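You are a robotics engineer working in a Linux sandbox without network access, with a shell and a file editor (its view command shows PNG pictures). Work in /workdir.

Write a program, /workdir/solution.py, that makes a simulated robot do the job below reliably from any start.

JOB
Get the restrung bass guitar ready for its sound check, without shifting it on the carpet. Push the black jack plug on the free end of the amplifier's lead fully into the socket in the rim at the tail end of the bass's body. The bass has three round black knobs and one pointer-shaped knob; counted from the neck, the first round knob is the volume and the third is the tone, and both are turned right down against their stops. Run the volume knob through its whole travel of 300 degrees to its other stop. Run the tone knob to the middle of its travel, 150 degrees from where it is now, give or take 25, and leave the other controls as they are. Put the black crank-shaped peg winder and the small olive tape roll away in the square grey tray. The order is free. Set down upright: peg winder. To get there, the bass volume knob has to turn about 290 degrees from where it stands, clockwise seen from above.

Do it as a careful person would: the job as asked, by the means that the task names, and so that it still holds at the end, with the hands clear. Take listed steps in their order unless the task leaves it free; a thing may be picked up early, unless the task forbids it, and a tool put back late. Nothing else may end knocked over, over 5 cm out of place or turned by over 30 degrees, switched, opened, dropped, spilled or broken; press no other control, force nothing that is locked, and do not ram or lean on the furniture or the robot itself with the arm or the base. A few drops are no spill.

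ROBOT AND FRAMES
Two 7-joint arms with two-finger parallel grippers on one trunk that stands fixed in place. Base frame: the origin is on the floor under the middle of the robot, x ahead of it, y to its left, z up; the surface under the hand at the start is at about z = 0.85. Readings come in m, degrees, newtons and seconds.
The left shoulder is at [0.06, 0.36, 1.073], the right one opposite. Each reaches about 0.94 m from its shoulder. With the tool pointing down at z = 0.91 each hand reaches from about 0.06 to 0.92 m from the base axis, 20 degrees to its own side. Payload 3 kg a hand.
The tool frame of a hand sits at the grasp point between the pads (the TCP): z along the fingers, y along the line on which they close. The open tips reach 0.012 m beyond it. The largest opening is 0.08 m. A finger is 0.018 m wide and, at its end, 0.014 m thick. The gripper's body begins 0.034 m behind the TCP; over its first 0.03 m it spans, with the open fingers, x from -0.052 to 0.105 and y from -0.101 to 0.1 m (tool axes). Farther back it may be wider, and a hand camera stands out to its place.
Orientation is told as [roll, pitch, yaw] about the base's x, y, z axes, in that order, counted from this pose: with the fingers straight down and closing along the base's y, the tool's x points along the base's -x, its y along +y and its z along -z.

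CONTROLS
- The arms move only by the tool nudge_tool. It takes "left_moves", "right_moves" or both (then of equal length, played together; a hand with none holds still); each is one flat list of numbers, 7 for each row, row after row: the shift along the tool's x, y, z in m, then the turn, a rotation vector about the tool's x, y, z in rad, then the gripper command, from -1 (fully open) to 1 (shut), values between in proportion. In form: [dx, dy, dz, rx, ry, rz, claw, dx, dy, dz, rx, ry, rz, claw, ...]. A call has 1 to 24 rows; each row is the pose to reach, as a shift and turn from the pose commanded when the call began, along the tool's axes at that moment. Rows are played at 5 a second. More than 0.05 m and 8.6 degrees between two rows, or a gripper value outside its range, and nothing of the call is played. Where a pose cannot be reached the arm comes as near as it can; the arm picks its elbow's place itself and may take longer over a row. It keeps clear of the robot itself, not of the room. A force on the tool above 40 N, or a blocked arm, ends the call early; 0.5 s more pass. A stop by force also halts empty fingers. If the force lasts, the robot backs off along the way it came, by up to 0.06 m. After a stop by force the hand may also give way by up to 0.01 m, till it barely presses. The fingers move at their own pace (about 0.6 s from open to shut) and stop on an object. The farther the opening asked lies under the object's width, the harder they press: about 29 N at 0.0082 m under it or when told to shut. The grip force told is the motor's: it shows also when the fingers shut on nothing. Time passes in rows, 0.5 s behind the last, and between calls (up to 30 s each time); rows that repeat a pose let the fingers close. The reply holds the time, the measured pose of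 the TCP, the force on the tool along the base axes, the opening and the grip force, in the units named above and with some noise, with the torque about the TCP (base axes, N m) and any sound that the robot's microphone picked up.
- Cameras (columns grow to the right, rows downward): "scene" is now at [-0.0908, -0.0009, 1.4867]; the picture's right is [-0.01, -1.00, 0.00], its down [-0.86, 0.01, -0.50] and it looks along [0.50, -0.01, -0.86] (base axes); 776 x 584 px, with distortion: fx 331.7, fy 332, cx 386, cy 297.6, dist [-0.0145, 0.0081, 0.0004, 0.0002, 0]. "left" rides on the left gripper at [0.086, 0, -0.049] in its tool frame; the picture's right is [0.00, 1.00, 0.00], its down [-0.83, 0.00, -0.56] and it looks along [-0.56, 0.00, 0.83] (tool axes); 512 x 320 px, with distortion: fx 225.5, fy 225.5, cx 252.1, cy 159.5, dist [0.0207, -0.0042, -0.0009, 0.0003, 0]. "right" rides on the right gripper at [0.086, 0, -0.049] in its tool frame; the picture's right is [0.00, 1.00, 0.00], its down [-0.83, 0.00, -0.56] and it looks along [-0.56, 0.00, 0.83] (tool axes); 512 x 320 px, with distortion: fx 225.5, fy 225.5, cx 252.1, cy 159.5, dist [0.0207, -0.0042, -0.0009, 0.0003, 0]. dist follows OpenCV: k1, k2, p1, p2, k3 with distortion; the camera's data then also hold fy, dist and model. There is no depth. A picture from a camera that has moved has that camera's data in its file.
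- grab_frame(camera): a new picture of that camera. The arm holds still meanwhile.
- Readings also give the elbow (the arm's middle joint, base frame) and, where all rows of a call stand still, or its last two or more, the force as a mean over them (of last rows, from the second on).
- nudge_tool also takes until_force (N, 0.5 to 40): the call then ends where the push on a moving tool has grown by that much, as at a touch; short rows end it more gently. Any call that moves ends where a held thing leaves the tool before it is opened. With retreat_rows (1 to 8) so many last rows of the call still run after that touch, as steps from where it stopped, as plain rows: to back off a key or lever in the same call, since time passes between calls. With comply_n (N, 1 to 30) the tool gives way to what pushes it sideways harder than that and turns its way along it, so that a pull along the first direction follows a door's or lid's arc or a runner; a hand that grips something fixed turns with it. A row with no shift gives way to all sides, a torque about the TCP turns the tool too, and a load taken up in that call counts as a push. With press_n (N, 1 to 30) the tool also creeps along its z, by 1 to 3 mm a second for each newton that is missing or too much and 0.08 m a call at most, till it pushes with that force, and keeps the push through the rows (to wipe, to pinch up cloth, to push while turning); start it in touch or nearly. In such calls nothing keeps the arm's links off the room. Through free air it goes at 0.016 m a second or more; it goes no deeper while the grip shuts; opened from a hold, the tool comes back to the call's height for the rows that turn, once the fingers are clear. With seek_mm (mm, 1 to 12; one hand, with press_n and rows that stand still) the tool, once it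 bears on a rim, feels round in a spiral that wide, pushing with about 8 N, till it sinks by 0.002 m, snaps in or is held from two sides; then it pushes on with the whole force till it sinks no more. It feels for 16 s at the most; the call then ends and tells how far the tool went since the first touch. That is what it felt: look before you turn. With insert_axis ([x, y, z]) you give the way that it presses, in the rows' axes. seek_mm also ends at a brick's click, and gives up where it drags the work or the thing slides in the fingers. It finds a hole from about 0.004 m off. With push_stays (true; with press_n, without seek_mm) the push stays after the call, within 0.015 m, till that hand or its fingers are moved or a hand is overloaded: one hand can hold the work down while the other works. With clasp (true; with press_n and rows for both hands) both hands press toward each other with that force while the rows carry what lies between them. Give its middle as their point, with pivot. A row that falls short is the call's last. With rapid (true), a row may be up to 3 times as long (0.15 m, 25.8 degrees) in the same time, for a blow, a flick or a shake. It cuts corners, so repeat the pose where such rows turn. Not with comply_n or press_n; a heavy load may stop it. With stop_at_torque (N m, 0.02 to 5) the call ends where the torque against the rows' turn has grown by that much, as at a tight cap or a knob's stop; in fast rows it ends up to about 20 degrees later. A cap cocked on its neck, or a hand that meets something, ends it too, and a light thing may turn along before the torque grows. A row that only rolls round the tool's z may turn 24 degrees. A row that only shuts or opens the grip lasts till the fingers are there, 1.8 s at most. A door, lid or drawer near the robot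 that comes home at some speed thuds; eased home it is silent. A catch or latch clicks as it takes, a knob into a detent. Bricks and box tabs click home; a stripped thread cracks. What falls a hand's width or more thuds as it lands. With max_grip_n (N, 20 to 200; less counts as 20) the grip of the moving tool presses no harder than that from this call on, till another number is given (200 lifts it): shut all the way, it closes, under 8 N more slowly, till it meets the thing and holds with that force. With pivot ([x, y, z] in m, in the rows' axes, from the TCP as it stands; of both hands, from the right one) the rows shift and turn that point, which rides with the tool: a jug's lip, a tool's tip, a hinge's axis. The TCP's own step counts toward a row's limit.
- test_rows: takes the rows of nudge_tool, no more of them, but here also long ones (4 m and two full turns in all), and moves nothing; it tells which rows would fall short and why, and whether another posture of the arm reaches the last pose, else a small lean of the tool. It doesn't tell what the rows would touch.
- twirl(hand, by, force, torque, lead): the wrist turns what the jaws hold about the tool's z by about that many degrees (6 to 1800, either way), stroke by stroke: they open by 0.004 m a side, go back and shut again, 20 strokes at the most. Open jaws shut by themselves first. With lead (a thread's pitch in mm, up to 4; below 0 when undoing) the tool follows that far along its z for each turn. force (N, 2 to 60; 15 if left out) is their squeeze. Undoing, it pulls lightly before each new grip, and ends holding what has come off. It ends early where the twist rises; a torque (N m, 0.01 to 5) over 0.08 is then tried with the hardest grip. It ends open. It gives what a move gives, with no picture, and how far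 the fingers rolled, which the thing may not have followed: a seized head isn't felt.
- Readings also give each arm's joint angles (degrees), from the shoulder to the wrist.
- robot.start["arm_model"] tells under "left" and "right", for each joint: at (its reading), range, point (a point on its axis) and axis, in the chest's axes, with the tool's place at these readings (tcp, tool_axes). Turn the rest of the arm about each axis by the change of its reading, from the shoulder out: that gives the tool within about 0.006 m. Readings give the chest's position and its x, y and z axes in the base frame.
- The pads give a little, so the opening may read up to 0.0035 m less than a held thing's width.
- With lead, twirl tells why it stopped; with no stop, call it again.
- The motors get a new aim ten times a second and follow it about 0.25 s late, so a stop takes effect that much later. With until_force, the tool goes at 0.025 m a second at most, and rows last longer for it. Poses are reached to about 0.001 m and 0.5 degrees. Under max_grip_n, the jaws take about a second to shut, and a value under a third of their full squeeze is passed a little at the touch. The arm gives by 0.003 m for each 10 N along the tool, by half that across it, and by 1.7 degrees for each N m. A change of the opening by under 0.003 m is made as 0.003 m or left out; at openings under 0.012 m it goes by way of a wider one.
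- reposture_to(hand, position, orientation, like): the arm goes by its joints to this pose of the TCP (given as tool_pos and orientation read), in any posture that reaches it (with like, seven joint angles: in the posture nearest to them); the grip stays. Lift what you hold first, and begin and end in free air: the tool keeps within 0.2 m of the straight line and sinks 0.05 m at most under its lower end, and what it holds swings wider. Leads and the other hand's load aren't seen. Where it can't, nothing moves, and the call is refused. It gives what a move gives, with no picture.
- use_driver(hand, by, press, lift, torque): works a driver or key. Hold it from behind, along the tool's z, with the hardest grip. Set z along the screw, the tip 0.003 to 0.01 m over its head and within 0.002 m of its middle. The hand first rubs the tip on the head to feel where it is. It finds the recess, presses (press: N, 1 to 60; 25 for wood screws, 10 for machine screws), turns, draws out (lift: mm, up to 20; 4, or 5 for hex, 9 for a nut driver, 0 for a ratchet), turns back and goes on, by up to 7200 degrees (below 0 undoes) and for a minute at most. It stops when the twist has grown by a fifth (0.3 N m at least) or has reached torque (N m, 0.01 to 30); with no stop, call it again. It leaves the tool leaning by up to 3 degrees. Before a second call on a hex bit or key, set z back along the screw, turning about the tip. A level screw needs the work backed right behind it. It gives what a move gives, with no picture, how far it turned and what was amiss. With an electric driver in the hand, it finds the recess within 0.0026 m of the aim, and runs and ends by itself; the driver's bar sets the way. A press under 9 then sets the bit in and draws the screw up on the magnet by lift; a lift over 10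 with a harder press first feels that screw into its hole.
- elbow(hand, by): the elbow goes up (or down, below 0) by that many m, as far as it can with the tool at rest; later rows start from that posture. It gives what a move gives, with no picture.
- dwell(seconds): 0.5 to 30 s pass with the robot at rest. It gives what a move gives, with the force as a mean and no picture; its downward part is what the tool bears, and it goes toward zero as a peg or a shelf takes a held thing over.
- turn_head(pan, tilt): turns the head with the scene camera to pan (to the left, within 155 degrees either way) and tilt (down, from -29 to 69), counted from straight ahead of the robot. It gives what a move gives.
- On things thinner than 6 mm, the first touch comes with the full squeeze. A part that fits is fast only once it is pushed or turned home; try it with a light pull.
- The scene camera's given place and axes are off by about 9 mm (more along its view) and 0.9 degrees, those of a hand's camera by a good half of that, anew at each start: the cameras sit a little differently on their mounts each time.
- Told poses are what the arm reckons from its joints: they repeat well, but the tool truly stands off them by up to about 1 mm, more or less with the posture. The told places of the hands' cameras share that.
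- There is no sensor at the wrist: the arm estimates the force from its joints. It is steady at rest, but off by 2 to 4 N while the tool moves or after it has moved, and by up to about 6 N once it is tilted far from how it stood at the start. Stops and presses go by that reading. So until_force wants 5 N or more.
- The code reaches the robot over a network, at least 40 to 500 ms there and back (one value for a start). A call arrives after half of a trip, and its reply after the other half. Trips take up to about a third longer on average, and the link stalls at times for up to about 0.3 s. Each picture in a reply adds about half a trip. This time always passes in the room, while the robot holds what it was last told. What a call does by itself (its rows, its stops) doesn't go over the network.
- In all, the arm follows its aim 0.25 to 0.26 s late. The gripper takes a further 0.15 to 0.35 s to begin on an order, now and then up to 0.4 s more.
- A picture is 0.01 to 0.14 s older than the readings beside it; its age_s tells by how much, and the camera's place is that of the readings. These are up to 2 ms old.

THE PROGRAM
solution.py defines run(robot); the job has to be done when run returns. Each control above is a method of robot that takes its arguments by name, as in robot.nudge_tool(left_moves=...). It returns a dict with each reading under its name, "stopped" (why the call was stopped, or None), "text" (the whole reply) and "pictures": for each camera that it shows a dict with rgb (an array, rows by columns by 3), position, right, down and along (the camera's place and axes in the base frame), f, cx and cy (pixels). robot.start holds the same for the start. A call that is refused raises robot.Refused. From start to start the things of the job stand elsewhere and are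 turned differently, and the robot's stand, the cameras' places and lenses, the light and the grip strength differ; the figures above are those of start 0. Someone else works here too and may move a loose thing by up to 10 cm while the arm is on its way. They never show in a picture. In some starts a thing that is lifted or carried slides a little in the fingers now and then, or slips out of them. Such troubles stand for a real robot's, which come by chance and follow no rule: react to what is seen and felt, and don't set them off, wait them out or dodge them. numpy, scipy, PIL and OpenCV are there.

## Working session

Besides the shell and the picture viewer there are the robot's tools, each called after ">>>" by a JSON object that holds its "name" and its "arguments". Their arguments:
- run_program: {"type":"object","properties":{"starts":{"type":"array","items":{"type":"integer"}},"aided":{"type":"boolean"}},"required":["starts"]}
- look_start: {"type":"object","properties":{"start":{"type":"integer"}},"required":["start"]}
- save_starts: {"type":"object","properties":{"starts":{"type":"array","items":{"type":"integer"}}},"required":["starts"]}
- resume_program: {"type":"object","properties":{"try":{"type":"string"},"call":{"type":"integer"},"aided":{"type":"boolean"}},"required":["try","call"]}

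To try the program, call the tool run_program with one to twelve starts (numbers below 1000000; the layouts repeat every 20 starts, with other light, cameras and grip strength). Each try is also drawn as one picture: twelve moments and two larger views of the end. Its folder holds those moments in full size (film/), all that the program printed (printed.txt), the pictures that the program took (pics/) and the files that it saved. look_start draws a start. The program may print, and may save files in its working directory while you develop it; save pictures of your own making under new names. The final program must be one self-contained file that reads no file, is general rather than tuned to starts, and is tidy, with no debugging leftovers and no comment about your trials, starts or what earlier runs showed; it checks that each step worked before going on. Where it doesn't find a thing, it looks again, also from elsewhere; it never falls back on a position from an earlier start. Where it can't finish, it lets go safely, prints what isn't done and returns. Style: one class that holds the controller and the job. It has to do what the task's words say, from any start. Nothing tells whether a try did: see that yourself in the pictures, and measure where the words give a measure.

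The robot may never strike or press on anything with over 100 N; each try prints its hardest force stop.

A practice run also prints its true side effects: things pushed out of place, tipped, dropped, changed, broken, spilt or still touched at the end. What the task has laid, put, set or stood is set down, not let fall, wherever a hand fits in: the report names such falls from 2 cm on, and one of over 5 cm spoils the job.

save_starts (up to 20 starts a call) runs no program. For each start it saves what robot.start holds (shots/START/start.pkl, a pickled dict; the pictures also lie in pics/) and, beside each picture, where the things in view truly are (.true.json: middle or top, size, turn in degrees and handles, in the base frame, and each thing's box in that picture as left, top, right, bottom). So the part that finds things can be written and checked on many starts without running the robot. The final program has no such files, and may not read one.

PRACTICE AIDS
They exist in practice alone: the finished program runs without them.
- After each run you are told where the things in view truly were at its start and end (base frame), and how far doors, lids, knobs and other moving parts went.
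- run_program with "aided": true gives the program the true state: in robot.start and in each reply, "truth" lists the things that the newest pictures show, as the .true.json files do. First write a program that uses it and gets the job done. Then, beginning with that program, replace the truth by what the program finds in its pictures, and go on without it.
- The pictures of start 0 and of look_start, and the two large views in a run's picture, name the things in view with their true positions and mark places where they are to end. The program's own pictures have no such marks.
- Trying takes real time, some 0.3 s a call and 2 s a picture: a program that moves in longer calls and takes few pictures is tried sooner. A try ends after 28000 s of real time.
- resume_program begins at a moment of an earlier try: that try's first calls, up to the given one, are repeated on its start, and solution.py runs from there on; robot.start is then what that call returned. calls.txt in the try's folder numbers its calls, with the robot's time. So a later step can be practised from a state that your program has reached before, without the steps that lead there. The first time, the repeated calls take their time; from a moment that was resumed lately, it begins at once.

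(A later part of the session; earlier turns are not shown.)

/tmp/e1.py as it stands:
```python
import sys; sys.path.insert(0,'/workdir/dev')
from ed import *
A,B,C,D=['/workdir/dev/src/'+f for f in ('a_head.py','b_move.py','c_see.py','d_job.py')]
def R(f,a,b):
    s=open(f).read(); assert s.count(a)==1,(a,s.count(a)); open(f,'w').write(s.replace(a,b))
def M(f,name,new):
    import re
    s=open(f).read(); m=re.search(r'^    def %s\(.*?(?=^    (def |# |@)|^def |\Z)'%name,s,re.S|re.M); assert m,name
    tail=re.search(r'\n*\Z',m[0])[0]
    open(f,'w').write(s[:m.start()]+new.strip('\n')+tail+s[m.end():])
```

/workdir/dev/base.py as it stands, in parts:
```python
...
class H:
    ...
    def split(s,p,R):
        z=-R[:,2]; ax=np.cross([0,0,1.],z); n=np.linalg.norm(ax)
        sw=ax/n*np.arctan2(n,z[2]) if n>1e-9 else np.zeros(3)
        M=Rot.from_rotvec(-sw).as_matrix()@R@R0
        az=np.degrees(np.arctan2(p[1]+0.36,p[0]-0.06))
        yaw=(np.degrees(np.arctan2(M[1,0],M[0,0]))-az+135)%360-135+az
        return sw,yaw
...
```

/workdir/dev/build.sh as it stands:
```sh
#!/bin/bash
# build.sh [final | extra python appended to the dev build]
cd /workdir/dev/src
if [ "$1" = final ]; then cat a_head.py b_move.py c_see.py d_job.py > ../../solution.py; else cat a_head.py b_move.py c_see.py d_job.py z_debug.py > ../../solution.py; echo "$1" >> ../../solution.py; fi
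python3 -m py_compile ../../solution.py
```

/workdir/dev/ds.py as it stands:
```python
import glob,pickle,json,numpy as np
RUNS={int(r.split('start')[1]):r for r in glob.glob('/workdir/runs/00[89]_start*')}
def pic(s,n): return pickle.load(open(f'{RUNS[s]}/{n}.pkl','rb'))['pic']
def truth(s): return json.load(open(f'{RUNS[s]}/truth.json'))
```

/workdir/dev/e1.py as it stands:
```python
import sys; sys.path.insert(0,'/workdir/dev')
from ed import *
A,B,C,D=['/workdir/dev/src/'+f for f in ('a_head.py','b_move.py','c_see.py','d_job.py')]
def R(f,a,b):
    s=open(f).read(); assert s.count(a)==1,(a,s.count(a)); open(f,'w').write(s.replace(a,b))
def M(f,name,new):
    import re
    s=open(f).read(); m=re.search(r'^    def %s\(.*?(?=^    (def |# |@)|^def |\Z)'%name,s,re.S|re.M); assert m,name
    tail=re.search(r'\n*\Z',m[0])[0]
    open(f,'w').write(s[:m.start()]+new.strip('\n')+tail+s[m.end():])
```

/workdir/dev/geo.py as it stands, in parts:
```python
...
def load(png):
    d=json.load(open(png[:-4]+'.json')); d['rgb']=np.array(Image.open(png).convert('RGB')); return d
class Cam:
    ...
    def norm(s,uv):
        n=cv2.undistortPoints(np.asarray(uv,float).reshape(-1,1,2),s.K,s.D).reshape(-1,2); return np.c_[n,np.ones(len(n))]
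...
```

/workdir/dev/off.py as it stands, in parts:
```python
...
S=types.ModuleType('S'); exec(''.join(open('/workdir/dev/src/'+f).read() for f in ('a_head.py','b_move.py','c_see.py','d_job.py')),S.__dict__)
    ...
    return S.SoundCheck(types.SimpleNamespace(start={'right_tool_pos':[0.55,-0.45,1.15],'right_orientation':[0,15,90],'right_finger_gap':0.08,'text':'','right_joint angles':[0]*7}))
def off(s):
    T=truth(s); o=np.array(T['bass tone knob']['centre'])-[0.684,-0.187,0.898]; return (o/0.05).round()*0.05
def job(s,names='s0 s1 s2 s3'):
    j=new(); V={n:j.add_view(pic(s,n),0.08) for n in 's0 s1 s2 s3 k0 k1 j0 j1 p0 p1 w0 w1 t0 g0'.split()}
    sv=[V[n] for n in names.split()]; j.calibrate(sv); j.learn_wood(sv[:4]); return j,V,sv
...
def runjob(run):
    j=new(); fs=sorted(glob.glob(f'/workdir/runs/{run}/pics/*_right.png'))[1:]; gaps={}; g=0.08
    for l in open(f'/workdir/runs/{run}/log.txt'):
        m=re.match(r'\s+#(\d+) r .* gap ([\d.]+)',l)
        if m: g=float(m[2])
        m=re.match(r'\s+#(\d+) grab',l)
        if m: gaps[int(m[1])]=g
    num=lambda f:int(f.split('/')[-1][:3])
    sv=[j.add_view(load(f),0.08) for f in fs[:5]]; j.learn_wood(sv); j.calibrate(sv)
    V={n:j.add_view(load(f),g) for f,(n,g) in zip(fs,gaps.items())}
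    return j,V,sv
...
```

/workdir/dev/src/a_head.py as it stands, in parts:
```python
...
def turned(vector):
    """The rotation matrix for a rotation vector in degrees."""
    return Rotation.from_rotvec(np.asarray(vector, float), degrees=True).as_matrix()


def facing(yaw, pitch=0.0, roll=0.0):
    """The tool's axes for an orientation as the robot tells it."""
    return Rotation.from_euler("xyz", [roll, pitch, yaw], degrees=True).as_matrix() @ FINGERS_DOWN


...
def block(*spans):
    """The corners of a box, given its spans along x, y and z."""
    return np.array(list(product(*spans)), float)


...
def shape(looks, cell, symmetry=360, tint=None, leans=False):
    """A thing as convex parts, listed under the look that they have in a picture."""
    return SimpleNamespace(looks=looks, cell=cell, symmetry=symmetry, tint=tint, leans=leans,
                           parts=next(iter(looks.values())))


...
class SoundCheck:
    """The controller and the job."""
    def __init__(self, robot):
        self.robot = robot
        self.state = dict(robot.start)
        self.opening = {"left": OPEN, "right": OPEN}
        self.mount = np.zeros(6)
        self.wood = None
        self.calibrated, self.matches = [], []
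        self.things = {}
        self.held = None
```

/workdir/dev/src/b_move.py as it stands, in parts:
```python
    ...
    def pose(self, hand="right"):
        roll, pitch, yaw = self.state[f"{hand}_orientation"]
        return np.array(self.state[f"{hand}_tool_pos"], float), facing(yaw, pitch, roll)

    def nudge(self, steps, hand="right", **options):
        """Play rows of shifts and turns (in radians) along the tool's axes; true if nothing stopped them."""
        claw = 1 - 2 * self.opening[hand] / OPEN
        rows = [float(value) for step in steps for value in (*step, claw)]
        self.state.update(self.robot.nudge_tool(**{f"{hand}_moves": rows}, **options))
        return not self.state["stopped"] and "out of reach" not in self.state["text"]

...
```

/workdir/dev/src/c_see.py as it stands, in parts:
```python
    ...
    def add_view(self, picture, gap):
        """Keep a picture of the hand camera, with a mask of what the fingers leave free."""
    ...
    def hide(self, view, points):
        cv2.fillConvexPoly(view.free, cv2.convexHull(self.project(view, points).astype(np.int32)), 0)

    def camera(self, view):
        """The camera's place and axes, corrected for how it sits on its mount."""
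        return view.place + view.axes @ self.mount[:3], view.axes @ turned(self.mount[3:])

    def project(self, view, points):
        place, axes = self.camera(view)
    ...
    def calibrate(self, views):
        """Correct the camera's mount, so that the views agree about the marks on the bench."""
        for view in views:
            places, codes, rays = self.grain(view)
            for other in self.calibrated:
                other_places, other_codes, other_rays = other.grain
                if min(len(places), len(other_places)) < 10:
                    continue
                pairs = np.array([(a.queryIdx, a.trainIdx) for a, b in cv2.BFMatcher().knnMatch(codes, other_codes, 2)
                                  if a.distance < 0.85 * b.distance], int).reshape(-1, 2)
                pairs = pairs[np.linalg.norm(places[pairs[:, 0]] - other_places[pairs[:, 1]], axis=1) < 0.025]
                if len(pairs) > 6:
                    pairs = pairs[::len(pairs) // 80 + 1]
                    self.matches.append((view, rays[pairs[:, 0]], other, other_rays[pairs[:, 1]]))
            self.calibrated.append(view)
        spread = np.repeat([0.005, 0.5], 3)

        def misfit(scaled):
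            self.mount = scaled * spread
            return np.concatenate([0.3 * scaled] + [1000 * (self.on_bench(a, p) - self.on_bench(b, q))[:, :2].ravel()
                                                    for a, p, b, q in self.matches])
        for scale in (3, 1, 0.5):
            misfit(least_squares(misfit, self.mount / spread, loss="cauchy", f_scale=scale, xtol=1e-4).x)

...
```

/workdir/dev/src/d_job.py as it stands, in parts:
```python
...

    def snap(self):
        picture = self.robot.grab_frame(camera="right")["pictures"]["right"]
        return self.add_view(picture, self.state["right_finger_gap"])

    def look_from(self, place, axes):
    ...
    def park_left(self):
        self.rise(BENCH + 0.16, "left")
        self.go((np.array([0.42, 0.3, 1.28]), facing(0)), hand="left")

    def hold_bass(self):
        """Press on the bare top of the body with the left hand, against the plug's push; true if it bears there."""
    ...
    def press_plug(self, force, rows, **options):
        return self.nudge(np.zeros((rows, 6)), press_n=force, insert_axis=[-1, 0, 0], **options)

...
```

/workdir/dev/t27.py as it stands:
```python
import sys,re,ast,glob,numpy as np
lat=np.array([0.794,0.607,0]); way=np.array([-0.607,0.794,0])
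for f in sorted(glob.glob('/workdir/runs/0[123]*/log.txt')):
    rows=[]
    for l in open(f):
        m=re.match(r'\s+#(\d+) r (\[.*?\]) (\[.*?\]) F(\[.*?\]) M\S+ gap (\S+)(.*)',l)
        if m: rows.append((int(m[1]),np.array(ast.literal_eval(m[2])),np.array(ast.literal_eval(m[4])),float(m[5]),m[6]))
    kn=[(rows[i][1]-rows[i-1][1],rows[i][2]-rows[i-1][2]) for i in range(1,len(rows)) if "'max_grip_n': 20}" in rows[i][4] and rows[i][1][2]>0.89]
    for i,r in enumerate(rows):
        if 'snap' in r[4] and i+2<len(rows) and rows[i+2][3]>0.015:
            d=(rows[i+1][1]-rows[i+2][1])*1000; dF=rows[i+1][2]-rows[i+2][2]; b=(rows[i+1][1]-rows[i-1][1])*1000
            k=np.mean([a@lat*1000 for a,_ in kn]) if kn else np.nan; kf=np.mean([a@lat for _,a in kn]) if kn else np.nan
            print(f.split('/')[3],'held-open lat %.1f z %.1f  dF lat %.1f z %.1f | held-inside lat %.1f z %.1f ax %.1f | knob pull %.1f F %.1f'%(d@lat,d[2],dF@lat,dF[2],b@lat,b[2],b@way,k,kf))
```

```bash
cd /workdir/dev; ls ../shots | tr '\n' ' '; echo; ls ../runs | tr '\n' ' '; cat > t32.py <<'E'
from off import *
import ast,pickle,os,json
from geo import load
T=np.array([[0, 1, 0], [-0.829, 0, -0.559], [-0.559, 0, 0.829]])
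for d in sorted(glob.glob('/workdir/runs/0*/')):
    s=d.rstrip('/').split('start')[-1]
    if not os.path.exists(d+'log.txt') or not os.path.exists(f'/workdir/shots/{s}/start.pkl'): continue
    st=pickle.load(open(f'/workdir/shots/{s}/start.pkl','rb')); o=st['right_orientation']; A=S.facing(o[2],o[1],o[0])
    d0=(np.array(st['pictures']['right']['position'])-(np.array(st['right_tool_pos'])+A@[0.086,0,-0.049]))*1000
    fs=sorted(glob.glob(d+'pics/*_right.json'))[1:]; ds=[];As=[]; k=0
    for l in open(d+'log.txt'):
        m=re.match(r'\s+#(\d+) r (\[.*?\]) (\[.*?\])',l)
        if m: P=np.array(ast.literal_eval(m[2])); o=ast.literal_eval(m[3]); A=S.facing(o[2],o[1],o[0])
        if re.match(r'\s+#(\d+) grab',l) and k<len(fs):
            J=json.load(open(fs[k])); k+=1
            ds.append((np.array(J['position'])-(P+A@[0.086,0,-0.049]))*1000); As.append(A)
    if len(ds)<10: continue
    ds=np.array(ds); X=np.vstack([np.hstack([np.eye(3),A[:,:2]]) for A in As]); c=np.linalg.lstsq(X,ds.ravel(),rcond=None)[0]
    print(d.split('/')[3],'start',np.round(d0,1),'median',np.round(np.median(ds,0),1),'sd',np.round(ds.std(0),1),'world',np.round(c[:3],1),'tool',np.round(c[3:],1))
E
python3 t32.py
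```

```text
0 1 10 11 12 13 14 15 16 17 18 19 2 3 4 5 6 7 8 9 
002_start0 003_start0 004_start0 005_start0 006_start0 007_start0 008_start20 008_start21 008_start22 008_start23 008_start24 008_start25 008_start26 008_start27 008_start28 008_start29 009_start30 009_start31 009_start32 009_start33 009_start34 009_start35 009_start36 009_start37 009_start38 009_start39 010_start40 011_start41 011_start58 012_start41 012_start58 013_start42 013_start43 013_start44 013_start45 013_start46 013_start47 013_start48 013_start49 014_start42 014_start47 015_start50 015_start51 015_start52 015_start53 016_start55 016_start61 016_start67 016_start71 016_start72 016_start74 016_start78 016_start79 017_start50 018_start51 018_start52 018_start53 019_start51 019_start52 019_start53 020_start51 020_start52 020_start53 021_start53 022_start54 022_start56 023_start56 023_start65 023_start70 023_start75 024_start65 025_start57 025_start59 025_start60 026_start100 026_start101 026_start102 026_start103 026_start104 026_start105 026_start106 026_start107 026_start108 026_start109 027_start103 027_start104 027_start105 027_start107 027_start108 028_start103 029_start103 030_start103 030_start108 030_start56 031_start103 032_start103 033_start103 033_start44 033_start45 033_start49 033_start56 033_start79 
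```

>>> {"name": "save_starts", "arguments": {"starts": [103,44,45,49,56,79,108,107,104,105]}}

```text
shots/103: start.pkl, pics/000_scene.true.json, pics/000_right.true.json, pics/000_left.true.json
shots/44: start.pkl, pics/000_scene.true.json, pics/000_right.true.json, pics/000_left.true.json
shots/45: start.pkl, pics/000_scene.true.json, pics/000_right.true.json, pics/000_left.true.json
shots/49: start.pkl, pics/000_scene.true.json, pics/000_right.true.json, pics/000_left.true.json
shots/56: start.pkl, pics/000_scene.true.json, pics/000_right.true.json, pics/000_left.true.json
shots/79: start.pkl, pics/000_scene.true.json, pics/000_right.true.json, pics/000_left.true.json
shots/108: start.pkl, pics/000_scene.true.json, pics/000_right.true.json, pics/000_left.true.json
shots/107: start.pkl, pics/000_scene.true.json, pics/000_right.true.json, pics/000_left.true.json
shots/104: start.pkl, pics/000_scene.true.json, pics/000_right.true.json, pics/000_left.true.json
shots/105: start.pkl, pics/000_scene.true.json, pics/000_right.true.json, pics/000_left.true.json
```

```bash
cd /workdir/dev; python3 t32.py
```

```text
013_start44 start [ 0.8  1.2 -0.6] median [ 0.7  1.4 -0.6] sd [0.2 0.4 0.4] world [ 0.7  1.4 -0.5] tool [-0.   0.1]
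013_start45 start [-1.4 -0.7 -0.9] median [-1.5 -0.6 -0.5] sd [0.3 0.3 0.4] world [-1.5 -0.6 -0.5] tool [ 0.  -0.1]
013_start49 start [ 1.   0.2 -0.6] median [ 1.3 -0.  -0.5] sd [0.2 0.2 0.3] world [ 1.3 -0.  -0.4] tool [0. 0.]
016_start79 start [ 0.3 -0.8 -2.5] median [-0.8  0.2 -2.5] sd [1.  1.  0.3] world [-1.3 -0.3 -2.5] tool [-1.5 -0. ]
022_start56 start [ 1.2  1.  -0.4] median [ 1.1  0.8 -0.4] sd [0.3 0.3 0.4] world [ 1.1  0.8 -0.5] tool [-0. -0.]
023_start56 start [ 1.2  1.  -0.4] median [ 1.2  0.8 -0.3] sd [0.4 0.4 0.5] world [ 1.2  0.8 -0.4] tool [-0.   0.1]
027_start103 start [-1.  -1.6 -0.5] median [-1.2 -1.6 -0.6] sd [0.3 0.3 0.3] world [-1.2 -1.6 -0.6] tool [-0.1 -0. ]
027_start104 start [-1.3 -1.  -0.5] median [-1.3 -1.1 -0.5] sd [0.3 0.3 0.4] world [-1.3 -1.  -0.6] tool [-0.1 -0. ]
027_start105 start [-1.8 -0.2 -0.7] median [-2.  -0.1 -0.5] sd [0.3 0.3 0.3] world [-1.9 -0.1 -0.6] tool [-0.1 -0. ]
027_start107 start [ 0.6  1.2 -0.3] median [ 0.7  1.  -0.5] sd [0.3 0.3 0.4] world [ 0.7  1.1 -0.5] tool [-0.  0.]
027_start108 start [ 0.5 -1.  -0.3] median [ 0.4 -1.2 -0.4] sd [0.3 0.2 0.2] world [ 0.4 -1.2 -0.5] tool [-0.1 -0.1]
030_start103 start [-1.  -1.6 -0.5] median [-1.1 -1.6 -0.6] sd [0.2 0.2 0.3] world [-1.1 -1.7 -0.6] tool [-0.1  0.1]
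030_start108 start [ 0.5 -1.  -0.3] median [ 0.4 -1.2 -0.4] sd [0.2 0.3 0.3] world [ 0.4 -1.3 -0.4] tool [0.  0.1]
030_start56 start [ 1.2  1.  -0.4] median [ 1.   0.9 -0.4] sd [0.3 0.3 0.3] world [ 1.1  0.9 -0.5] tool [-0.1 -0. ]
031_start103 start [-1.  -1.6 -0.5] median [-0.9 -1.8 -6.2] sd [146.4 137.6  61.4] world [ 15.4 -23.1  -9.3] tool [-74.6  78.2]
033_start103 start [-1.  -1.6 -0.5] median [-1.1 -1.7 -0.5] sd [0.3 0.3 0.3] world [-1.1 -1.6 -0.6] tool [-0.  -0.1]
033_start44 start [ 0.8  1.2 -0.6] median [ 0.7  1.4 -0.5] sd [0.2 0.4 0.4] world [ 0.7  1.5 -0.6] tool [ 0. -0.]
033_start45 start [-1.4 -0.7 -0.9] median [-1.5 -0.8 -0.5] sd [0.2 0.2 0.2] world [-1.5 -0.7 -0.6] tool [ 0. -0.]
033_start49 start [ 1.   0.2 -0.6] median [ 1.2 -0.1 -0.6] sd [0.3 0.3 0.2] world [ 1.3 -0.  -0.6] tool [0. 0.]
033_start56 start [ 1.2  1.  -0.4] median [ 1.   0.7 -0.4] sd [0.3 0.3 0.4] world [ 1.   0.8 -0.5] tool [-0. -0.]
033_start79 start [ 0.3 -0.8 -2.5] median [-0.8  0.1 -2.6] sd [1.1 0.9 0.5] world [-1.3 -0.4 -2.6] tool [-1.5  0. ]
```

```bash
cd /workdir/dev; cp -r src src_033; cat > /tmp/p.py <<'E'
from e1 import *
R(A,"        self.mount = np.zeros(6)\n","        self.mount, self.shift = np.zeros(6), np.zeros(3)\n")
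M(C,'add_view','''
    def view_of(self, picture):
        """A picture of the hand camera, with the tool's place and a mask of what the fingers leave free."""
        left, _, right = np.linalg.svd(np.transpose([picture["right"], picture["down"], picture["along"]]))
        (tool, axes), gap = self.pose(), self.state["right_finger_gap"]
        view = SimpleNamespace(
            rgb=np.asarray(picture["rgb"], np.uint8), place=np.array(picture["position"], float), axes=left @ right,
            lens=np.array([[picture["f"], 0, picture["cx"]], [0, picture.get("fy", picture["f"]), picture["cy"]],
                           [0, 0, 1]], float),
            dist=np.array(picture.get("dist", [0] * 5), float), tool=tool, maps={}, grain=None)
        view.free = np.zeros(view.rgb.shape[:2], np.uint8)
        view.free[2:-2, 2:-2] = 1
        for side in (-1, 1):
            finger = np.vstack([block((-0.011, 0.011), (gap / 2 - 0.005, gap / 2 + 0.018), (0.014,)),
                                block((-0.022, 0.014), (gap / 2 - 0.005, gap / 2 + 0.027), (-0.04,))])
            self.hide(view, tool + (finger * [1, side, 1]) @ axes.T)
        return view
''')
M(C,'camera','''
    def camera(self, view):
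        """The camera's place and axes, corrected for how it sits on its mount."""
        return view.place - self.shift + view.axes @ self.mount[:3], view.axes @ turned(self.mount[3:])
''')
R(C,'''        """Correct the camera's mount, so that the views agree about the marks on the bench."""
''','''        """Correct the camera's mount, so that the views agree about the marks on the bench.

        The camera rides on the tool, so any part of its told offset that does not turn with the tool is an error.
        """
''')
R(C,'''        spread = np.repeat([0.005, 0.5], 3)
''','''        offsets = np.vstack([np.column_stack([np.eye(3, 2), view.axes, view.place - view.tool])
                             for view in self.calibrated])
        self.shift[:2] = np.linalg.lstsq(offsets[:, :5], offsets[:, 5], rcond=None)[0][:2]
        spread = np.repeat([0.005, 0.5], 3)
''')
M(D,'snap','''
    def snap(self):
        return self.view_of(self.robot.grab_frame(camera="right")["pictures"]["right"])
''')
E
PYTHONPATH=. python3 /tmp/p.py
python3 - <<'E'
s=open('/workdir/dev/off.py').read()
s=s.replace("def off(s):",'''_T=np.array([[0, 1, 0], [-0.829, 0, -0.559], [-0.559, 0, 0.829]])
def _add_view(j,p,gap,P=None):
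    ax=np.transpose([p['right'],p['down'],p['along']])@_T; u,_,vt=np.linalg.svd(ax); ax=u@vt
    old=dict(j.state)
    j.state.update(right_tool_pos=np.array(p['position'])-ax@[0.086,0,-0.0485] if P is None else P,right_finger_gap=gap,
        right_orientation=S.Rotation.from_matrix(ax@S.FINGERS_DOWN).as_euler('xyz',degrees=True))
    v=j.view_of(p); j.state=old; return v
S.SoundCheck.add_view=_add_view
def off(s):''')
s=s.replace("""        m=re.match(r'\\s+#(\\d+) r .* gap ([\\d.]+)',l)
        if m: g=float(m[2])""","""        m=re.match(r'\\s+#(\\d+) r (\\[.*?\\]) .* gap ([\\d.]+)',l)
        if m: g=(float(m[3]),np.array(eval(m[2])))""")
s=s.replace("sv=[j.add_view(load(f),0.08) for f in fs[:5]]","sv=[j.add_view(load(f),*g) for f,g in zip(fs[:5],gaps.values())]")
s=s.replace("V={n:j.add_view(load(f),g) for","V={n:j.add_view(load(f),*g) for")
open('/workdir/dev/off.py','w').write(s)
E
cat > t33.py <<'E'
from off import *
for run in sys.argv[1:]:
    j,V,sv=runjob(run); a=j.shift.copy(); m=j.mount.copy(); n=list(V)
    j.calibrate([V[n[7]],V[n[8]]]); print(run,np.round(a*1000,1),np.round(j.shift*1000,1),np.round(m[:3]*1000,1),np.round(j.mount[:3]*1000,1))
E
python3 t33.py 033_start103 033_start44 033_start45 033_start49 033_start56 033_start79
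```

```text
033_start103 [-1.1 -1.5  0. ] [-1.1 -1.6  0. ] [ 3.2  1.6 -2.3] [ 2.7  1.2 -2.2]
033_start44 [0.8 1.5 0. ] [0.8 1.4 0. ] [ 4.5  1.7 -5.1] [ 4.4  0.9 -5.1]
033_start45 [-1.5 -0.6  0. ] [-1.3 -0.7  0. ] [ 3.8 -5.2 -5.3] [ 4.  -6.  -5.2]
033_start49 [1.1 0.  0. ] [ 1.3 -0.   0. ] [-0.4  1.6 -2.5] [-0.1  1.8 -2.6]
033_start56 [0.9 1.  0. ] [1.1 0.9 0. ] [ 2.6 -4.2 -0.6] [ 2.6 -4.2 -0.6]
033_start79 [-1.4 -0.5  0. ] [-1.2 -0.4  0. ] [  3.2  -5.3 -14.3] [  2.6  -5.5 -14.4]
```

```bash
cd /workdir/dev; python3 t27.py | tail -40; grep -n -B3 -A8 "press_n': 24" ../runs/033_start103/log.txt | cut -c1-230 | head -60
```

```text
011_start41 held-open lat -0.1 z -35.4  dF lat -0.7 z 1.0 | held-inside lat 0.2 z -0.5 ax 10.4 | knob pull -2.1 F -7.5
013_start42 held-open lat 0.5 z 1.4  dF lat 2.1 z 1.2 | held-inside lat 0.3 z 0.6 ax 2.4 | knob pull 1.2 F 4.3
013_start43 held-open lat 0.3 z -0.5  dF lat -2.0 z 3.7 | held-inside lat 0.1 z 1.0 ax 2.7 | knob pull 0.2 F -0.0
013_start44 held-open lat 0.1 z 0.1  dF lat -6.1 z 2.7 | held-inside lat -0.2 z 0.1 ax 1.5 | knob pull -1.9 F -4.8
013_start45 held-open lat 1.2 z 0.6  dF lat 3.6 z 0.8 | held-inside lat 0.5 z 0.1 ax 1.4 | knob pull 1.5 F 5.4
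013_start46 held-open lat -0.2 z 1.4  dF lat 0.4 z 1.0 | held-inside lat 0.3 z 0.5 ax 1.3 | knob pull 0.5 F 2.0
013_start47 held-open lat 0.0 z 1.2  dF lat -1.9 z 3.8 | held-inside lat 0.1 z 0.9 ax 2.2 | knob pull -0.3 F -0.9
013_start48 held-open lat 0.2 z -0.5  dF lat 2.5 z 2.1 | held-inside lat 0.8 z 0.6 ax 2.3 | knob pull 0.8 F 3.2
013_start49 held-open lat -0.0 z 0.0  dF lat -5.9 z 0.8 | held-inside lat -0.0 z 0.1 ax 2.1 | knob pull -0.8 F -2.5
014_start47 held-open lat 0.1 z 0.2  dF lat 0.3 z 1.3 | held-inside lat 0.1 z 0.6 ax 4.4 | knob pull nan F nan
016_start55 held-open lat -0.6 z -0.2  dF lat 2.8 z 2.2 | held-inside lat 0.8 z 1.2 ax 6.6 | knob pull 0.7 F 1.7
016_start61 held-open lat 0.1 z 0.0  dF lat 2.7 z 0.3 | held-inside lat 0.2 z 1.5 ax 5.2 | knob pull 0.6 F 0.9
016_start67 held-open lat 0.4 z 0.2  dF lat 3.1 z -0.5 | held-inside lat 0.5 z 0.4 ax 3.6 | knob pull 0.7 F 3.0
016_start71 held-open lat 0.1 z 0.0  dF lat 4.6 z -1.5 | held-inside lat 0.6 z 0.3 ax 1.7 | knob pull 0.7 F 4.0
016_start72 held-open lat -0.2 z 0.0  dF lat -0.5 z -0.3 | held-inside lat -0.3 z 0.7 ax 5.1 | knob pull -0.5 F -2.4
016_start74 held-open lat 1.2 z 0.9  dF lat 2.4 z -1.4 | held-inside lat 0.7 z 1.3 ax 5.2 | knob pull 0.3 F 0.5
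016_start78 held-open lat -0.8 z 0.2  dF lat 0.0 z -1.0 | held-inside lat -1.4 z 1.8 ax 3.6 | knob pull -1.3 F -4.6
016_start79 held-open lat 0.1 z 0.0  dF lat 4.4 z -1.8 | held-inside lat 0.5 z 0.2 ax 1.9 | knob pull 0.7 F 3.1
022_start54 held-open lat -0.2 z 0.2  dF lat -3.1 z -3.8 | held-inside lat -1.2 z -1.7 ax 7.0 | knob pull nan F nan
023_start56 held-open lat 0.0 z 0.1  dF lat -4.2 z 2.8 | held-inside lat -1.1 z 2.2 ax 6.8 | knob pull -1.3 F -5.6
023_start65 held-open lat 0.0 z 0.1  dF lat -4.2 z 0.0 | held-inside lat -0.8 z 0.3 ax 3.7 | knob pull -1.4 F -4.8
023_start70 held-open lat -0.1 z 0.0  dF lat -1.6 z 1.1 | held-inside lat -0.9 z 1.1 ax 5.9 | knob pull -1.0 F -5.5
023_start75 held-open lat -0.6 z 1.2  dF lat -2.5 z 2.0 | held-inside lat -0.2 z 1.5 ax 7.3 | knob pull -1.1 F -3.6
027_start104 held-open lat -0.1 z 0.3  dF lat 0.8 z -0.5 | held-inside lat 0.1 z 0.4 ax 2.9 | knob pull 1.2 F 4.2
027_start105 held-open lat 0.1 z -0.1  dF lat 2.6 z 0.0 | held-inside lat -0.1 z 1.2 ax 5.8 | knob pull 1.1 F 4.1
027_start107 held-open lat 0.0 z 1.1  dF lat 0.3 z 0.0 | held-inside lat 0.1 z 0.6 ax 3.2 | knob pull -1.1 F -4.1
027_start108 held-open lat 0.0 z 0.0  dF lat 4.4 z -2.1 | held-inside lat 0.3 z 0.5 ax 5.3 | knob pull 0.8 F 1.4
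030_start103 held-open lat -0.2 z -0.1  dF lat 4.5 z -1.7 | held-inside lat 0.3 z 0.3 ax 2.0 | knob pull 1.4 F 4.0
030_start108 held-open lat 0.1 z 0.0  dF lat 3.0 z 2.2 | held-inside lat 0.6 z 2.0 ax 4.7 | knob pull 0.1 F -0.5
030_start56 held-open lat 0.0 z 0.0  dF lat -3.1 z 0.6 | held-inside lat -1.1 z 1.5 ax 7.9 | knob pull -1.2 F -4.0
031_start103 held-open lat -0.0 z -0.3  dF lat 4.5 z -1.5 | held-inside lat 0.6 z 0.8 ax 1.8 | knob pull nan F nan
033_start103 held-open lat 0.1 z -0.1  dF lat 4.9 z -1.3 | held-inside lat 0.6 z 0.2 ax 2.7 | knob pull nan F nan
033_start44 held-open lat -1.3 z -0.7  dF lat -3.2 z -0.8 | held-inside lat -1.5 z -0.4 ax 3.9 | knob pull nan F nan
033_start45 held-open lat 0.8 z 0.0  dF lat 1.5 z -1.9 | held-inside lat 0.2 z 0.2 ax 2.9 | knob pull nan F nan
033_start49 held-open lat -0.1 z -0.1  dF lat -1.1 z -3.9 | held-inside lat -1.1 z -0.4 ax 7.5 | knob pull nan F nan
033_start79 held-open lat 0.0 z -0.1  dF lat -0.1 z -1.1 | held-inside lat -0.3 z -0.3 ax 3.0 | knob pull nan F nan
76-   #39 l [0.5025, -0.0645, 0.9087] [0.0, 0.3, -79.5] F[-0.1, -1.1, 1.3] M0.1 gap 0.0 J42,22,1 {'until_force': 6} stopped in row 7 (left hand): the force on the tool changed by as much as was asked; the commanded pose now lies o
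77-   #40 l [0.5024, -0.0645, 0.9086] [0.4, 0.1, -79.5] F[-1.5, -1.4, 18.9] M0.17 gap 0.0 J42,22,1 {'press_n': 20, 'comply_n': 3, 'push_stays': True} 
78-   86.9 hold_bass() -> True
79:   #41 r [0.7245, -0.2054, 0.8772] [-0.3, -2.7, 127.1] F[18.2, -15.0, -4.2] M-0.26 gap 0.0109 J-23,47,44 {'press_n': 24, 'insert_axis': [-1, 0, 0]} 
80-   #42 r [0.7254, -0.2048, 0.877] [-0.1, -3.4, 128.1] F[0.2, -2.6, -0.7] M-0.06 gap 0.0109 J-23,47,44 {'press_n': 2, 'insert_axis': [-1, 0, 0]} 
81-   #43 r [0.7297, -0.2097, 0.8768] [-0.1, -3.4, 128.1] F[-1.6, 0.2, -0.7] M0.02 gap 0.0109 J-23,48,44 {'until_force': 6} 
82-   #44 l [0.5018, -0.0626, 0.9993] [0.4, 0.2, -79.5] F[-0.3, -1.1, -1.5] M0.16 gap 0.0 J41,14,2  
83-   #45 l [0.4207, 0.2995, 1.281] [0.1, -0.1, 0.2] F[-0.4, -0.8, -1.6] M0.02 gap 0.0 J21,-33,-8  
84-   99.5 push_home() -> False
85-   #46 r [0.5957, -0.3463, 0.8822] [0.1, 0.5, 7.6] F[0.7, 1.1, 0.8] M0.15 gap 0.0109 J-26,16,27  
86-   #47 r [0.5851, -0.3515, 0.8823] [0.1, 0.1, 0.2] F[-1.1, 0.4, 0.3] M0.12 gap 0.0109 J-25,15,26  
87-   #48 r [0.5854, -0.3509, 0.865] [0.1, 0.1, 0.3] F[-1.2, 0.7, 2.2] M0.22 gap 0.0109 J-24,17,24 {'until_force': 7} stopped in row 7 (right hand): the force on the tool changed by as much as was asked; the commanded pose now lie
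--
131-   #74 l [0.503, -0.0658, 0.9084] [-0.1, 0.1, -79.6] F[-1.8, -0.8, 0.8] M0.18 gap 0.0 J41,23,2 {'until_force': 6} stopped in row 8 (left hand): the force on the tool changed by as much as was asked; the commanded pose now lies
132-   #75 l [0.503, -0.0658, 0.9082] [0.4, 0.1, -79.5] F[-4.1, 2.1, 20.8] M0.21 gap 0.0 J41,22,2 {'press_n': 20, 'comply_n': 3, 'push_stays': True} 
133-  165.3 hold_bass() -> True
134:   #76 r [0.7286, -0.2048, 0.876] [-0.3, -2.9, 127.4] F[24.2, -11.6, -3.5] M0.03 gap 0.0112 J-26,50,49 {'press_n': 24, 'insert_axis': [-1, 0, 0]} heard: snap
135-   #77 r [0.7288, -0.2049, 0.8758] [-0.1, -3.3, 127.9] F[5.4, -0.2, -1.4] M-0.02 gap 0.0112 J-26,50,49 {'press_n': 2, 'insert_axis': [-1, 0, 0]} 
136-   #78 l [0.5019, -0.0646, 0.9997] [0.2, 0.2, -79.6] F[-1.0, -0.7, -2.9] M0.14 gap 0.0 J41,15,3  
137-   #79 l [0.4197, 0.3003, 1.2806] [-0.4, -0.2, -0.1] F[-0.9, -2.4, -1.6] M0.1 gap 0.0 J21,-33,-8  
138-  175.4 push_home() -> True
139-   #80 r [0.7288, -0.205, 0.8759] [-0.1, -3.3, 127.8] F[0.1, -1.3, -0.1] M-0.03 gap 0.0201 J-26,50,49  
140-   #81 r [0.7286, -0.2068, 0.9102] [-0.1, -3.3, 127.8] F[-0.4, 1.0, -0.1] M-0.02 gap 0.0201 J-27,47,50  
141-   #82 r [0.7286, -0.2061, 0.9604] [-0.2, -3.3, 127.9] F[-1.5, 1.1, -0.7] M0.01 gap 0.0797 J-28,44,53  
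142-   #83 r [0.7118, -0.2278, 0.9302] [0.3, 0.1, 77.6] F[-0.4, -0.2, 1.7] M0.08 gap 0.0797 J-25,37,43  
```

```bash
cd /workdir/dev; cat > /tmp/p.py <<'E'
from e1 import *
M(D,'push_home','''
    def push_home(self):
        """Push the plug past its catch while the left hand holds the bass; true if it snaps in or stands a pull."""
        home = False
        if self.hold_bass():
            self.press_plug(24, 14)
            home = "heard: snap" in self.state["text"]
            self.press_plug(2, 6)
            seat = self.pose()[0]
            if not home and not self.nudge([(0.001 * k, 0, 0, 0, 0, 0) for k in range(1, 9)], until_force=6):
                home = np.linalg.norm(self.pose()[0] - seat) < 0.0025 and self.press_plug(2, 8)
        self.park_left()
        return home
''')
E
PYTHONPATH=. python3 /tmp/p.py; ./build.sh
```

```text
(no output)
```

>>> {"name": "run_program", "arguments": {"starts": [103,44,45,56]}}

```text
start 103: the program ran to its end; ended at 276 s after 140 calls; force stops 0; side effects: none; picture: runs/035_start103/film.png
truly, at the start (base frame, m): black jack plug middle [0.583, -0.35, 0.856], turned -90.0 degrees; bass guitar middle [0.566, 0.294, 0.911], turned 38.0 degrees; bass volume knob middle [0.675, -0.051, 0.904], turned to 0.0 degrees (shut 0.0, open 300.0); bass tone knob middle [0.684, -0.137, 0.898], turned to 0.0 degrees (shut 0.0, open 300.0); peg winder middle [0.458, -0.418, 0.887], turned 8.0 degrees; grey tray top [0.388, -0.522, 0.854], turned -80.0 degrees; olive masking tape roll middle [0.59, -0.652, 0.859], turned 79.0 degrees; silver jack plug middle [0.808, -0.526, 1.053], turned -90.0 degrees; grey tray middle [0.388, -0.522, 0.862], turned -80.0 degrees; pot nut spanner middle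 [0.58, -0.525, 0.851], turned -88.0 degrees; amplifier volume knob middle [0.82, -0.572, 1.053], turned to 0.0 degrees (shut 0.0, open 300.0); pickup selector switch middle [0.508, 0.182, 0.927], turned to 0.0 degrees (shut -22.0, open 22.0); orange guitar pick middle [0.628, -0.515, 0.851], turned -121.0 degrees; instrument lead middle [0.654, -0.369, 0.886]; white guitar pick middle [0.628, -0.555, 0.851], turned -85.0 degrees; bass boost knob middle [0.684, -0.094, 0.901], turned to 20.0 degrees (shut 0.0, open 300.0)
truly, at the end (base frame, m): black jack plug middle [0.73, -0.207, 0.868], turned 38.0 degrees; bass guitar middle [0.567, 0.295, 0.911], turned 38.0 degrees; bass volume knob middle [0.674, -0.051, 0.904], turned to 300.0 degrees (shut 0.0, open 300.0); bass tone knob middle [0.684, -0.137, 0.898], turned to 150.6 degrees (shut 0.0, open 300.0); peg winder middle [0.409, -0.509, 0.891], turned -66.0 degrees; grey tray top [0.388, -0.522, 0.854], turned -80.0 degrees; olive masking tape roll middle [0.374, -0.524, 0.863], turned 75.0 degrees; filter pointer knob middle [0.667, -0.175, 0.894], turned to 135.0 degrees (shut 0.0, open 150.0); bass boost knob middle [0.684, -0.094, 0.901], turned to 20.0 degrees (shut 0.0, open 300.0); instrument lead middle [0.718, -0.355, 0.887]; contact cleaner can middle [0.929, -0.064, 0.907], turned -70.0 degrees; silver jack plug middle [0.808, -0.526, 1.053], turned -90.0 degrees; purple guitar pick middle [0.943, 0.058, 1.007], turned -90.0 degrees; copper desoldering braid middle [0.843, 0.021, 0.853]; black guitar pick middle [0.949, 0.076, 1.006], turned 110.0 degrees; green guitar pick middle [0.93, 0.084, 1.006], turned -70.0 degrees
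truly, parts that move: bass volume knob turns from 0 (shut) to 300 (open) degrees: 0 at the start, 0 to 300 on the way, 300 at the end; bass tone knob turns from 0 (shut) to 300 (open) degrees: 0 at the start, 0 to 150.7 on the way, 150.6 at the end; amplifier volume knob turns from 0 (shut) to 300 (open) degrees: 0 at the start, 0 to 0 on the way, 0 at the end; pickup selector switch turns from -22 (shut) to 22 (open) degrees: 0 at the start, 0 to 0 on the way, 0 at the end; bass boost knob turns from 0 (shut) to 300 (open) degrees: 20 at the start, 20 to 20 on the way, 20 at the end; amplifier power switch turns from -22 (shut) to 22 (open) degrees: -22 at the start, -22 to -22 on the way, -22 at the end; filter pointer knob turns from 0 (shut) to 150 (open) degrees: 135 at the start, 135 to 135 on the way, 135 at the end; preamp switch turns from -22 (shut) to 22 (open) degrees: 22 at the start, 22 to 22 on the way, 22 at the end

start 44: the program ran to its end; ended at 251 s after 145 calls; force stops 0; side effects: none; picture: runs/035_start44/film.png
truly, at the start (base frame, m): black jack plug middle [0.633, -0.4, 0.856], turned -90.0 degrees; bass guitar middle [0.617, 0.244, 0.911], turned 38.0 degrees; bass volume knob middle [0.725, -0.102, 0.904], turned to 0.0 degrees (shut 0.0, open 300.0); bass tone knob middle [0.734, -0.187, 0.898], turned to 0.0 degrees (shut 0.0, open 300.0); peg winder middle [0.408, -0.469, 0.887], turned -141.0 degrees; grey tray top [0.466, -0.603, 0.854], turned 130.0 degrees; olive masking tape roll middle [0.451, -0.77, 0.859], turned -168.0 degrees; grey tray middle [0.466, -0.603, 0.862], turned 130.0 degrees
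truly, at the end (base frame, m): black jack plug middle [0.78, -0.257, 0.868], turned 38.0 degrees; bass guitar middle [0.617, 0.244, 0.911], turned 38.0 degrees; bass volume knob middle [0.725, -0.101, 0.904], turned to 300.0 degrees (shut 0.0, open 300.0); bass tone knob middle [0.734, -0.187, 0.898], turned to 150.5 degrees (shut 0.0, open 300.0); peg winder middle [0.485, -0.591, 0.891], turned -51.0 degrees; grey tray top [0.466, -0.603, 0.854], turned 130.0 degrees; olive masking tape roll middle [0.456, -0.613, 0.863], turned -121.0 degrees; filter pointer knob middle [0.717, -0.225, 0.894], turned to 135.0 degrees (shut 0.0, open 150.0); bass boost knob middle [0.734, -0.144, 0.901], turned to 20.0 degrees (shut 0.0, open 300.0); contact cleaner spray button middle [0.979, -0.114, 0.974], slid to -0.0 (shut 0.0, open 0.003); instrument lead middle [0.768, -0.405, 0.887]; contact cleaner can middle [0.979, -0.114, 0.907], turned -70.0 degrees; silver jack plug middle [0.858, -0.576, 1.053], turned -90.0 degrees; purple guitar pick middle [0.993, 0.007, 1.007], turned -90.0 degrees; copper desoldering braid middle [0.893, -0.029, 0.853]; black guitar pick middle [0.999, 0.025, 1.006], turned 110.0 degrees
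truly, parts that move: bass volume knob turns from 0 (shut) to 300 (open) degrees: 0 at the start, 0 to 300 on the way, 300 at the end; bass tone knob turns from 0 (shut) to 300 (open) degrees: 0 at the start, 0 to 150.5 on the way, 150.5 at the end; amplifier volume knob turns from 0 (shut) to 300 (open) degrees: 0 at the start, 0 to 0 on the way, 0 at the end; filter pointer knob turns from 0 (shut) to 150 (open) degrees: 135 at the start, 135 to 135 on the way, 135 at the end; bass boost knob turns from 0 (shut) to 300 (open) degrees: 20 at the start, 20 to 20 on the way, 20 at the end; pickup selector switch turns from -22 (shut) to 22 (open) degrees: 0 at the start, 0 to 0 on the way, 0 at the end; contact cleaner spray button slides from 0 (shut) to 3 (open) mm: -0 at the start, -0 to -0 on the way, -0 at the end; preamp switch turns from -22 (shut) to 22 (open) degrees: 22 at the start, 22 to 22 on the way, 22 at the end

start 45: the program ran to its end; ended at 280 s after 139 calls; force stops 0; side effects: none; picture: runs/035_start45/film.png
truly, at the start (base frame, m): black jack plug middle [0.633, -0.35, 0.856], turned -90.0 degrees; bass guitar middle [0.616, 0.294, 0.911], turned 38.0 degrees; bass volume knob middle [0.725, -0.051, 0.904], turned to 0.0 degrees (shut 0.0, open 300.0); bass tone knob middle [0.734, -0.137, 0.898], turned to 0.0 degrees (shut 0.0, open 300.0); peg winder middle [0.42, -0.411, 0.887], turned -122.0 degrees; grey tray top [0.583, -0.695, 0.854], turned -89.0 degrees; olive masking tape roll middle [0.483, -0.668, 0.859], turned 93.0 degrees; pickup selector switch middle [0.558, 0.182, 0.927], turned to 0.0 degrees (shut -22.0, open 22.0); bass boost knob middle [0.734, -0.094, 0.901], turned to 20.0 degrees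 (shut 0.0, open 300.0); filter pointer knob middle [0.718, -0.175, 0.894], turned to 135.0 degrees (shut 0.0, open 150.0)
truly, at the end (base frame, m): black jack plug middle [0.78, -0.207, 0.868], turned 39.0 degrees; bass guitar middle [0.616, 0.294, 0.911], turned 38.0 degrees; bass volume knob middle [0.725, -0.051, 0.904], turned to 299.1 degrees (shut 0.0, open 300.0); bass tone knob middle [0.734, -0.137, 0.898], turned to 149.9 degrees (shut 0.0, open 300.0); peg winder middle [0.607, -0.704, 0.891], turned -90.0 degrees; filter pointer knob middle [0.718, -0.175, 0.894], turned to 135.0 degrees (shut 0.0, open 150.0); bass boost knob middle [0.734, -0.094, 0.901], turned to 20.0 degrees (shut 0.0, open 300.0); instrument lead middle [0.768, -0.356, 0.887]; contact cleaner can middle [0.979, -0.064, 0.907], turned -70.0 degrees; purple guitar pick middle [0.993, 0.058, 1.007], turned -90.0 degrees; copper desoldering braid middle [0.893, 0.021, 0.853]; black guitar pick middle [0.999, 0.076, 1.006], turned 110.0 degrees; green guitar pick middle [0.98, 0.084, 1.006], turned -70.0 degrees; desoldering wick spool middle [0.974, 0.004, 0.867], turned 40.0 degrees; solder spool middle [0.886, 0.108, 0.874], turned -10.0 degrees; pickup selector switch middle [0.558, 0.182, 0.927], turned to 0.0 degrees (shut -22.0, open 22.0)
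truly, parts that move: bass volume knob turns from 0 (shut) to 300 (open) degrees: 0 at the start, 0 to 299.1 on the way, 299.1 at the end; bass tone knob turns from 0 (shut) to 300 (open) degrees: 0 at the start, 0 to 150 on the way, 149.9 at the end; pickup selector switch turns from -22 (shut) to 22 (open) degrees: 0 at the start, 0 to 0 on the way, 0 at the end; bass boost knob turns from 0 (shut) to 300 (open) degrees: 20 at the start, 20 to 20 on the way, 20 at the end; filter pointer knob turns from 0 (shut) to 150 (open) degrees: 135 at the start, 135 to 135 on the way, 135 at the end; amplifier volume knob turns from 0 (shut) to 300 (open) degrees: 0 at the start, 0 to 0 on the way, 0 at the end; preamp switch turns from -22 (shut) to 22 (open) degrees: 22 at the start, 22 to 22 on the way, 22 at the end

start 56: the program ran to its end; ended at 285 s after 135 calls; force stops 0; side effects: none; picture: runs/035_start56/film.png
truly, at the start (base frame, m): black jack plug middle [0.683, -0.4, 0.856], turned -90.0 degrees; bass guitar middle [0.667, 0.244, 0.911], turned 38.0 degrees; bass volume knob middle [0.775, -0.102, 0.904], turned to 0.0 degrees (shut 0.0, open 300.0); bass tone knob middle [0.784, -0.187, 0.898], turned to 0.0 degrees (shut 0.0, open 300.0); peg winder middle [0.683, -0.487, 0.887], turned 39.0 degrees; grey tray top [0.469, -0.537, 0.854], turned 24.0 degrees; olive masking tape roll middle [0.441, -0.68, 0.859], turned 99.0 degrees; pickup selector switch middle [0.608, 0.132, 0.927], turned to 0.0 degrees (shut -22.0, open 22.0)
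truly, at the end (base frame, m): black jack plug middle [0.83, -0.257, 0.868], turned 38.0 degrees; bass guitar middle [0.667, 0.244, 0.911], turned 38.0 degrees; bass volume knob middle [0.775, -0.101, 0.904], turned to 299.1 degrees (shut 0.0, open 300.0); bass tone knob middle [0.784, -0.187, 0.898], turned to 149.6 degrees (shut 0.0, open 300.0); peg winder middle [0.47, -0.564, 0.891], turned 24.0 degrees; grey tray top [0.469, -0.537, 0.854], turned 24.0 degrees; olive masking tape roll middle [0.463, -0.523, 0.863], turned 32.0 degrees; filter pointer knob middle [0.767, -0.225, 0.894], turned to 135.0 degrees (shut 0.0, open 150.0); bass boost knob middle [0.784, -0.144, 0.901], turned to 20.0 degrees (shut 0.0, open 300.0); instrument lead middle [0.818, -0.406, 0.887]; contact cleaner can middle [1.029, -0.114, 0.907], turned -70.0 degrees; silver jack plug middle [0.908, -0.576, 1.053], turned -90.0 degrees; purple guitar pick middle [1.043, 0.007, 1.007], turned -90.0 degrees; copper desoldering braid middle [0.943, -0.029, 0.853]; black guitar pick middle [1.049, 0.025, 1.006], turned 110.0 degrees; green guitar pick middle [1.03, 0.034, 1.006], turned -70.0 degrees
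truly, parts that move: bass volume knob turns from 0 (shut) to 300 (open) degrees: 0 at the start, 0 to 299.1 on the way, 299.1 at the end; bass tone knob turns from 0 (shut) to 300 (open) degrees: 0 at the start, 0 to 149.6 on the way, 149.6 at the end; pickup selector switch turns from -22 (shut) to 22 (open) degrees: 0 at the start, 0 to 0 on the way, 0 at the end; amplifier volume knob turns from 0 (shut) to 300 (open) degrees: 0 at the start, 0 to 0 on the way, 0 at the end; filter pointer knob turns from 0 (shut) to 150 (open) degrees: 135 at the start, 135 to 135 on the way, 135 at the end; bass boost knob turns from 0 (shut) to 300 (open) degrees: 20 at the start, 20 to 20 on the way, 20 at the end; preamp switch turns from -22 (shut) to 22 (open) degrees: 22 at the start, 22 to 22 on the way, 22 at the end
```

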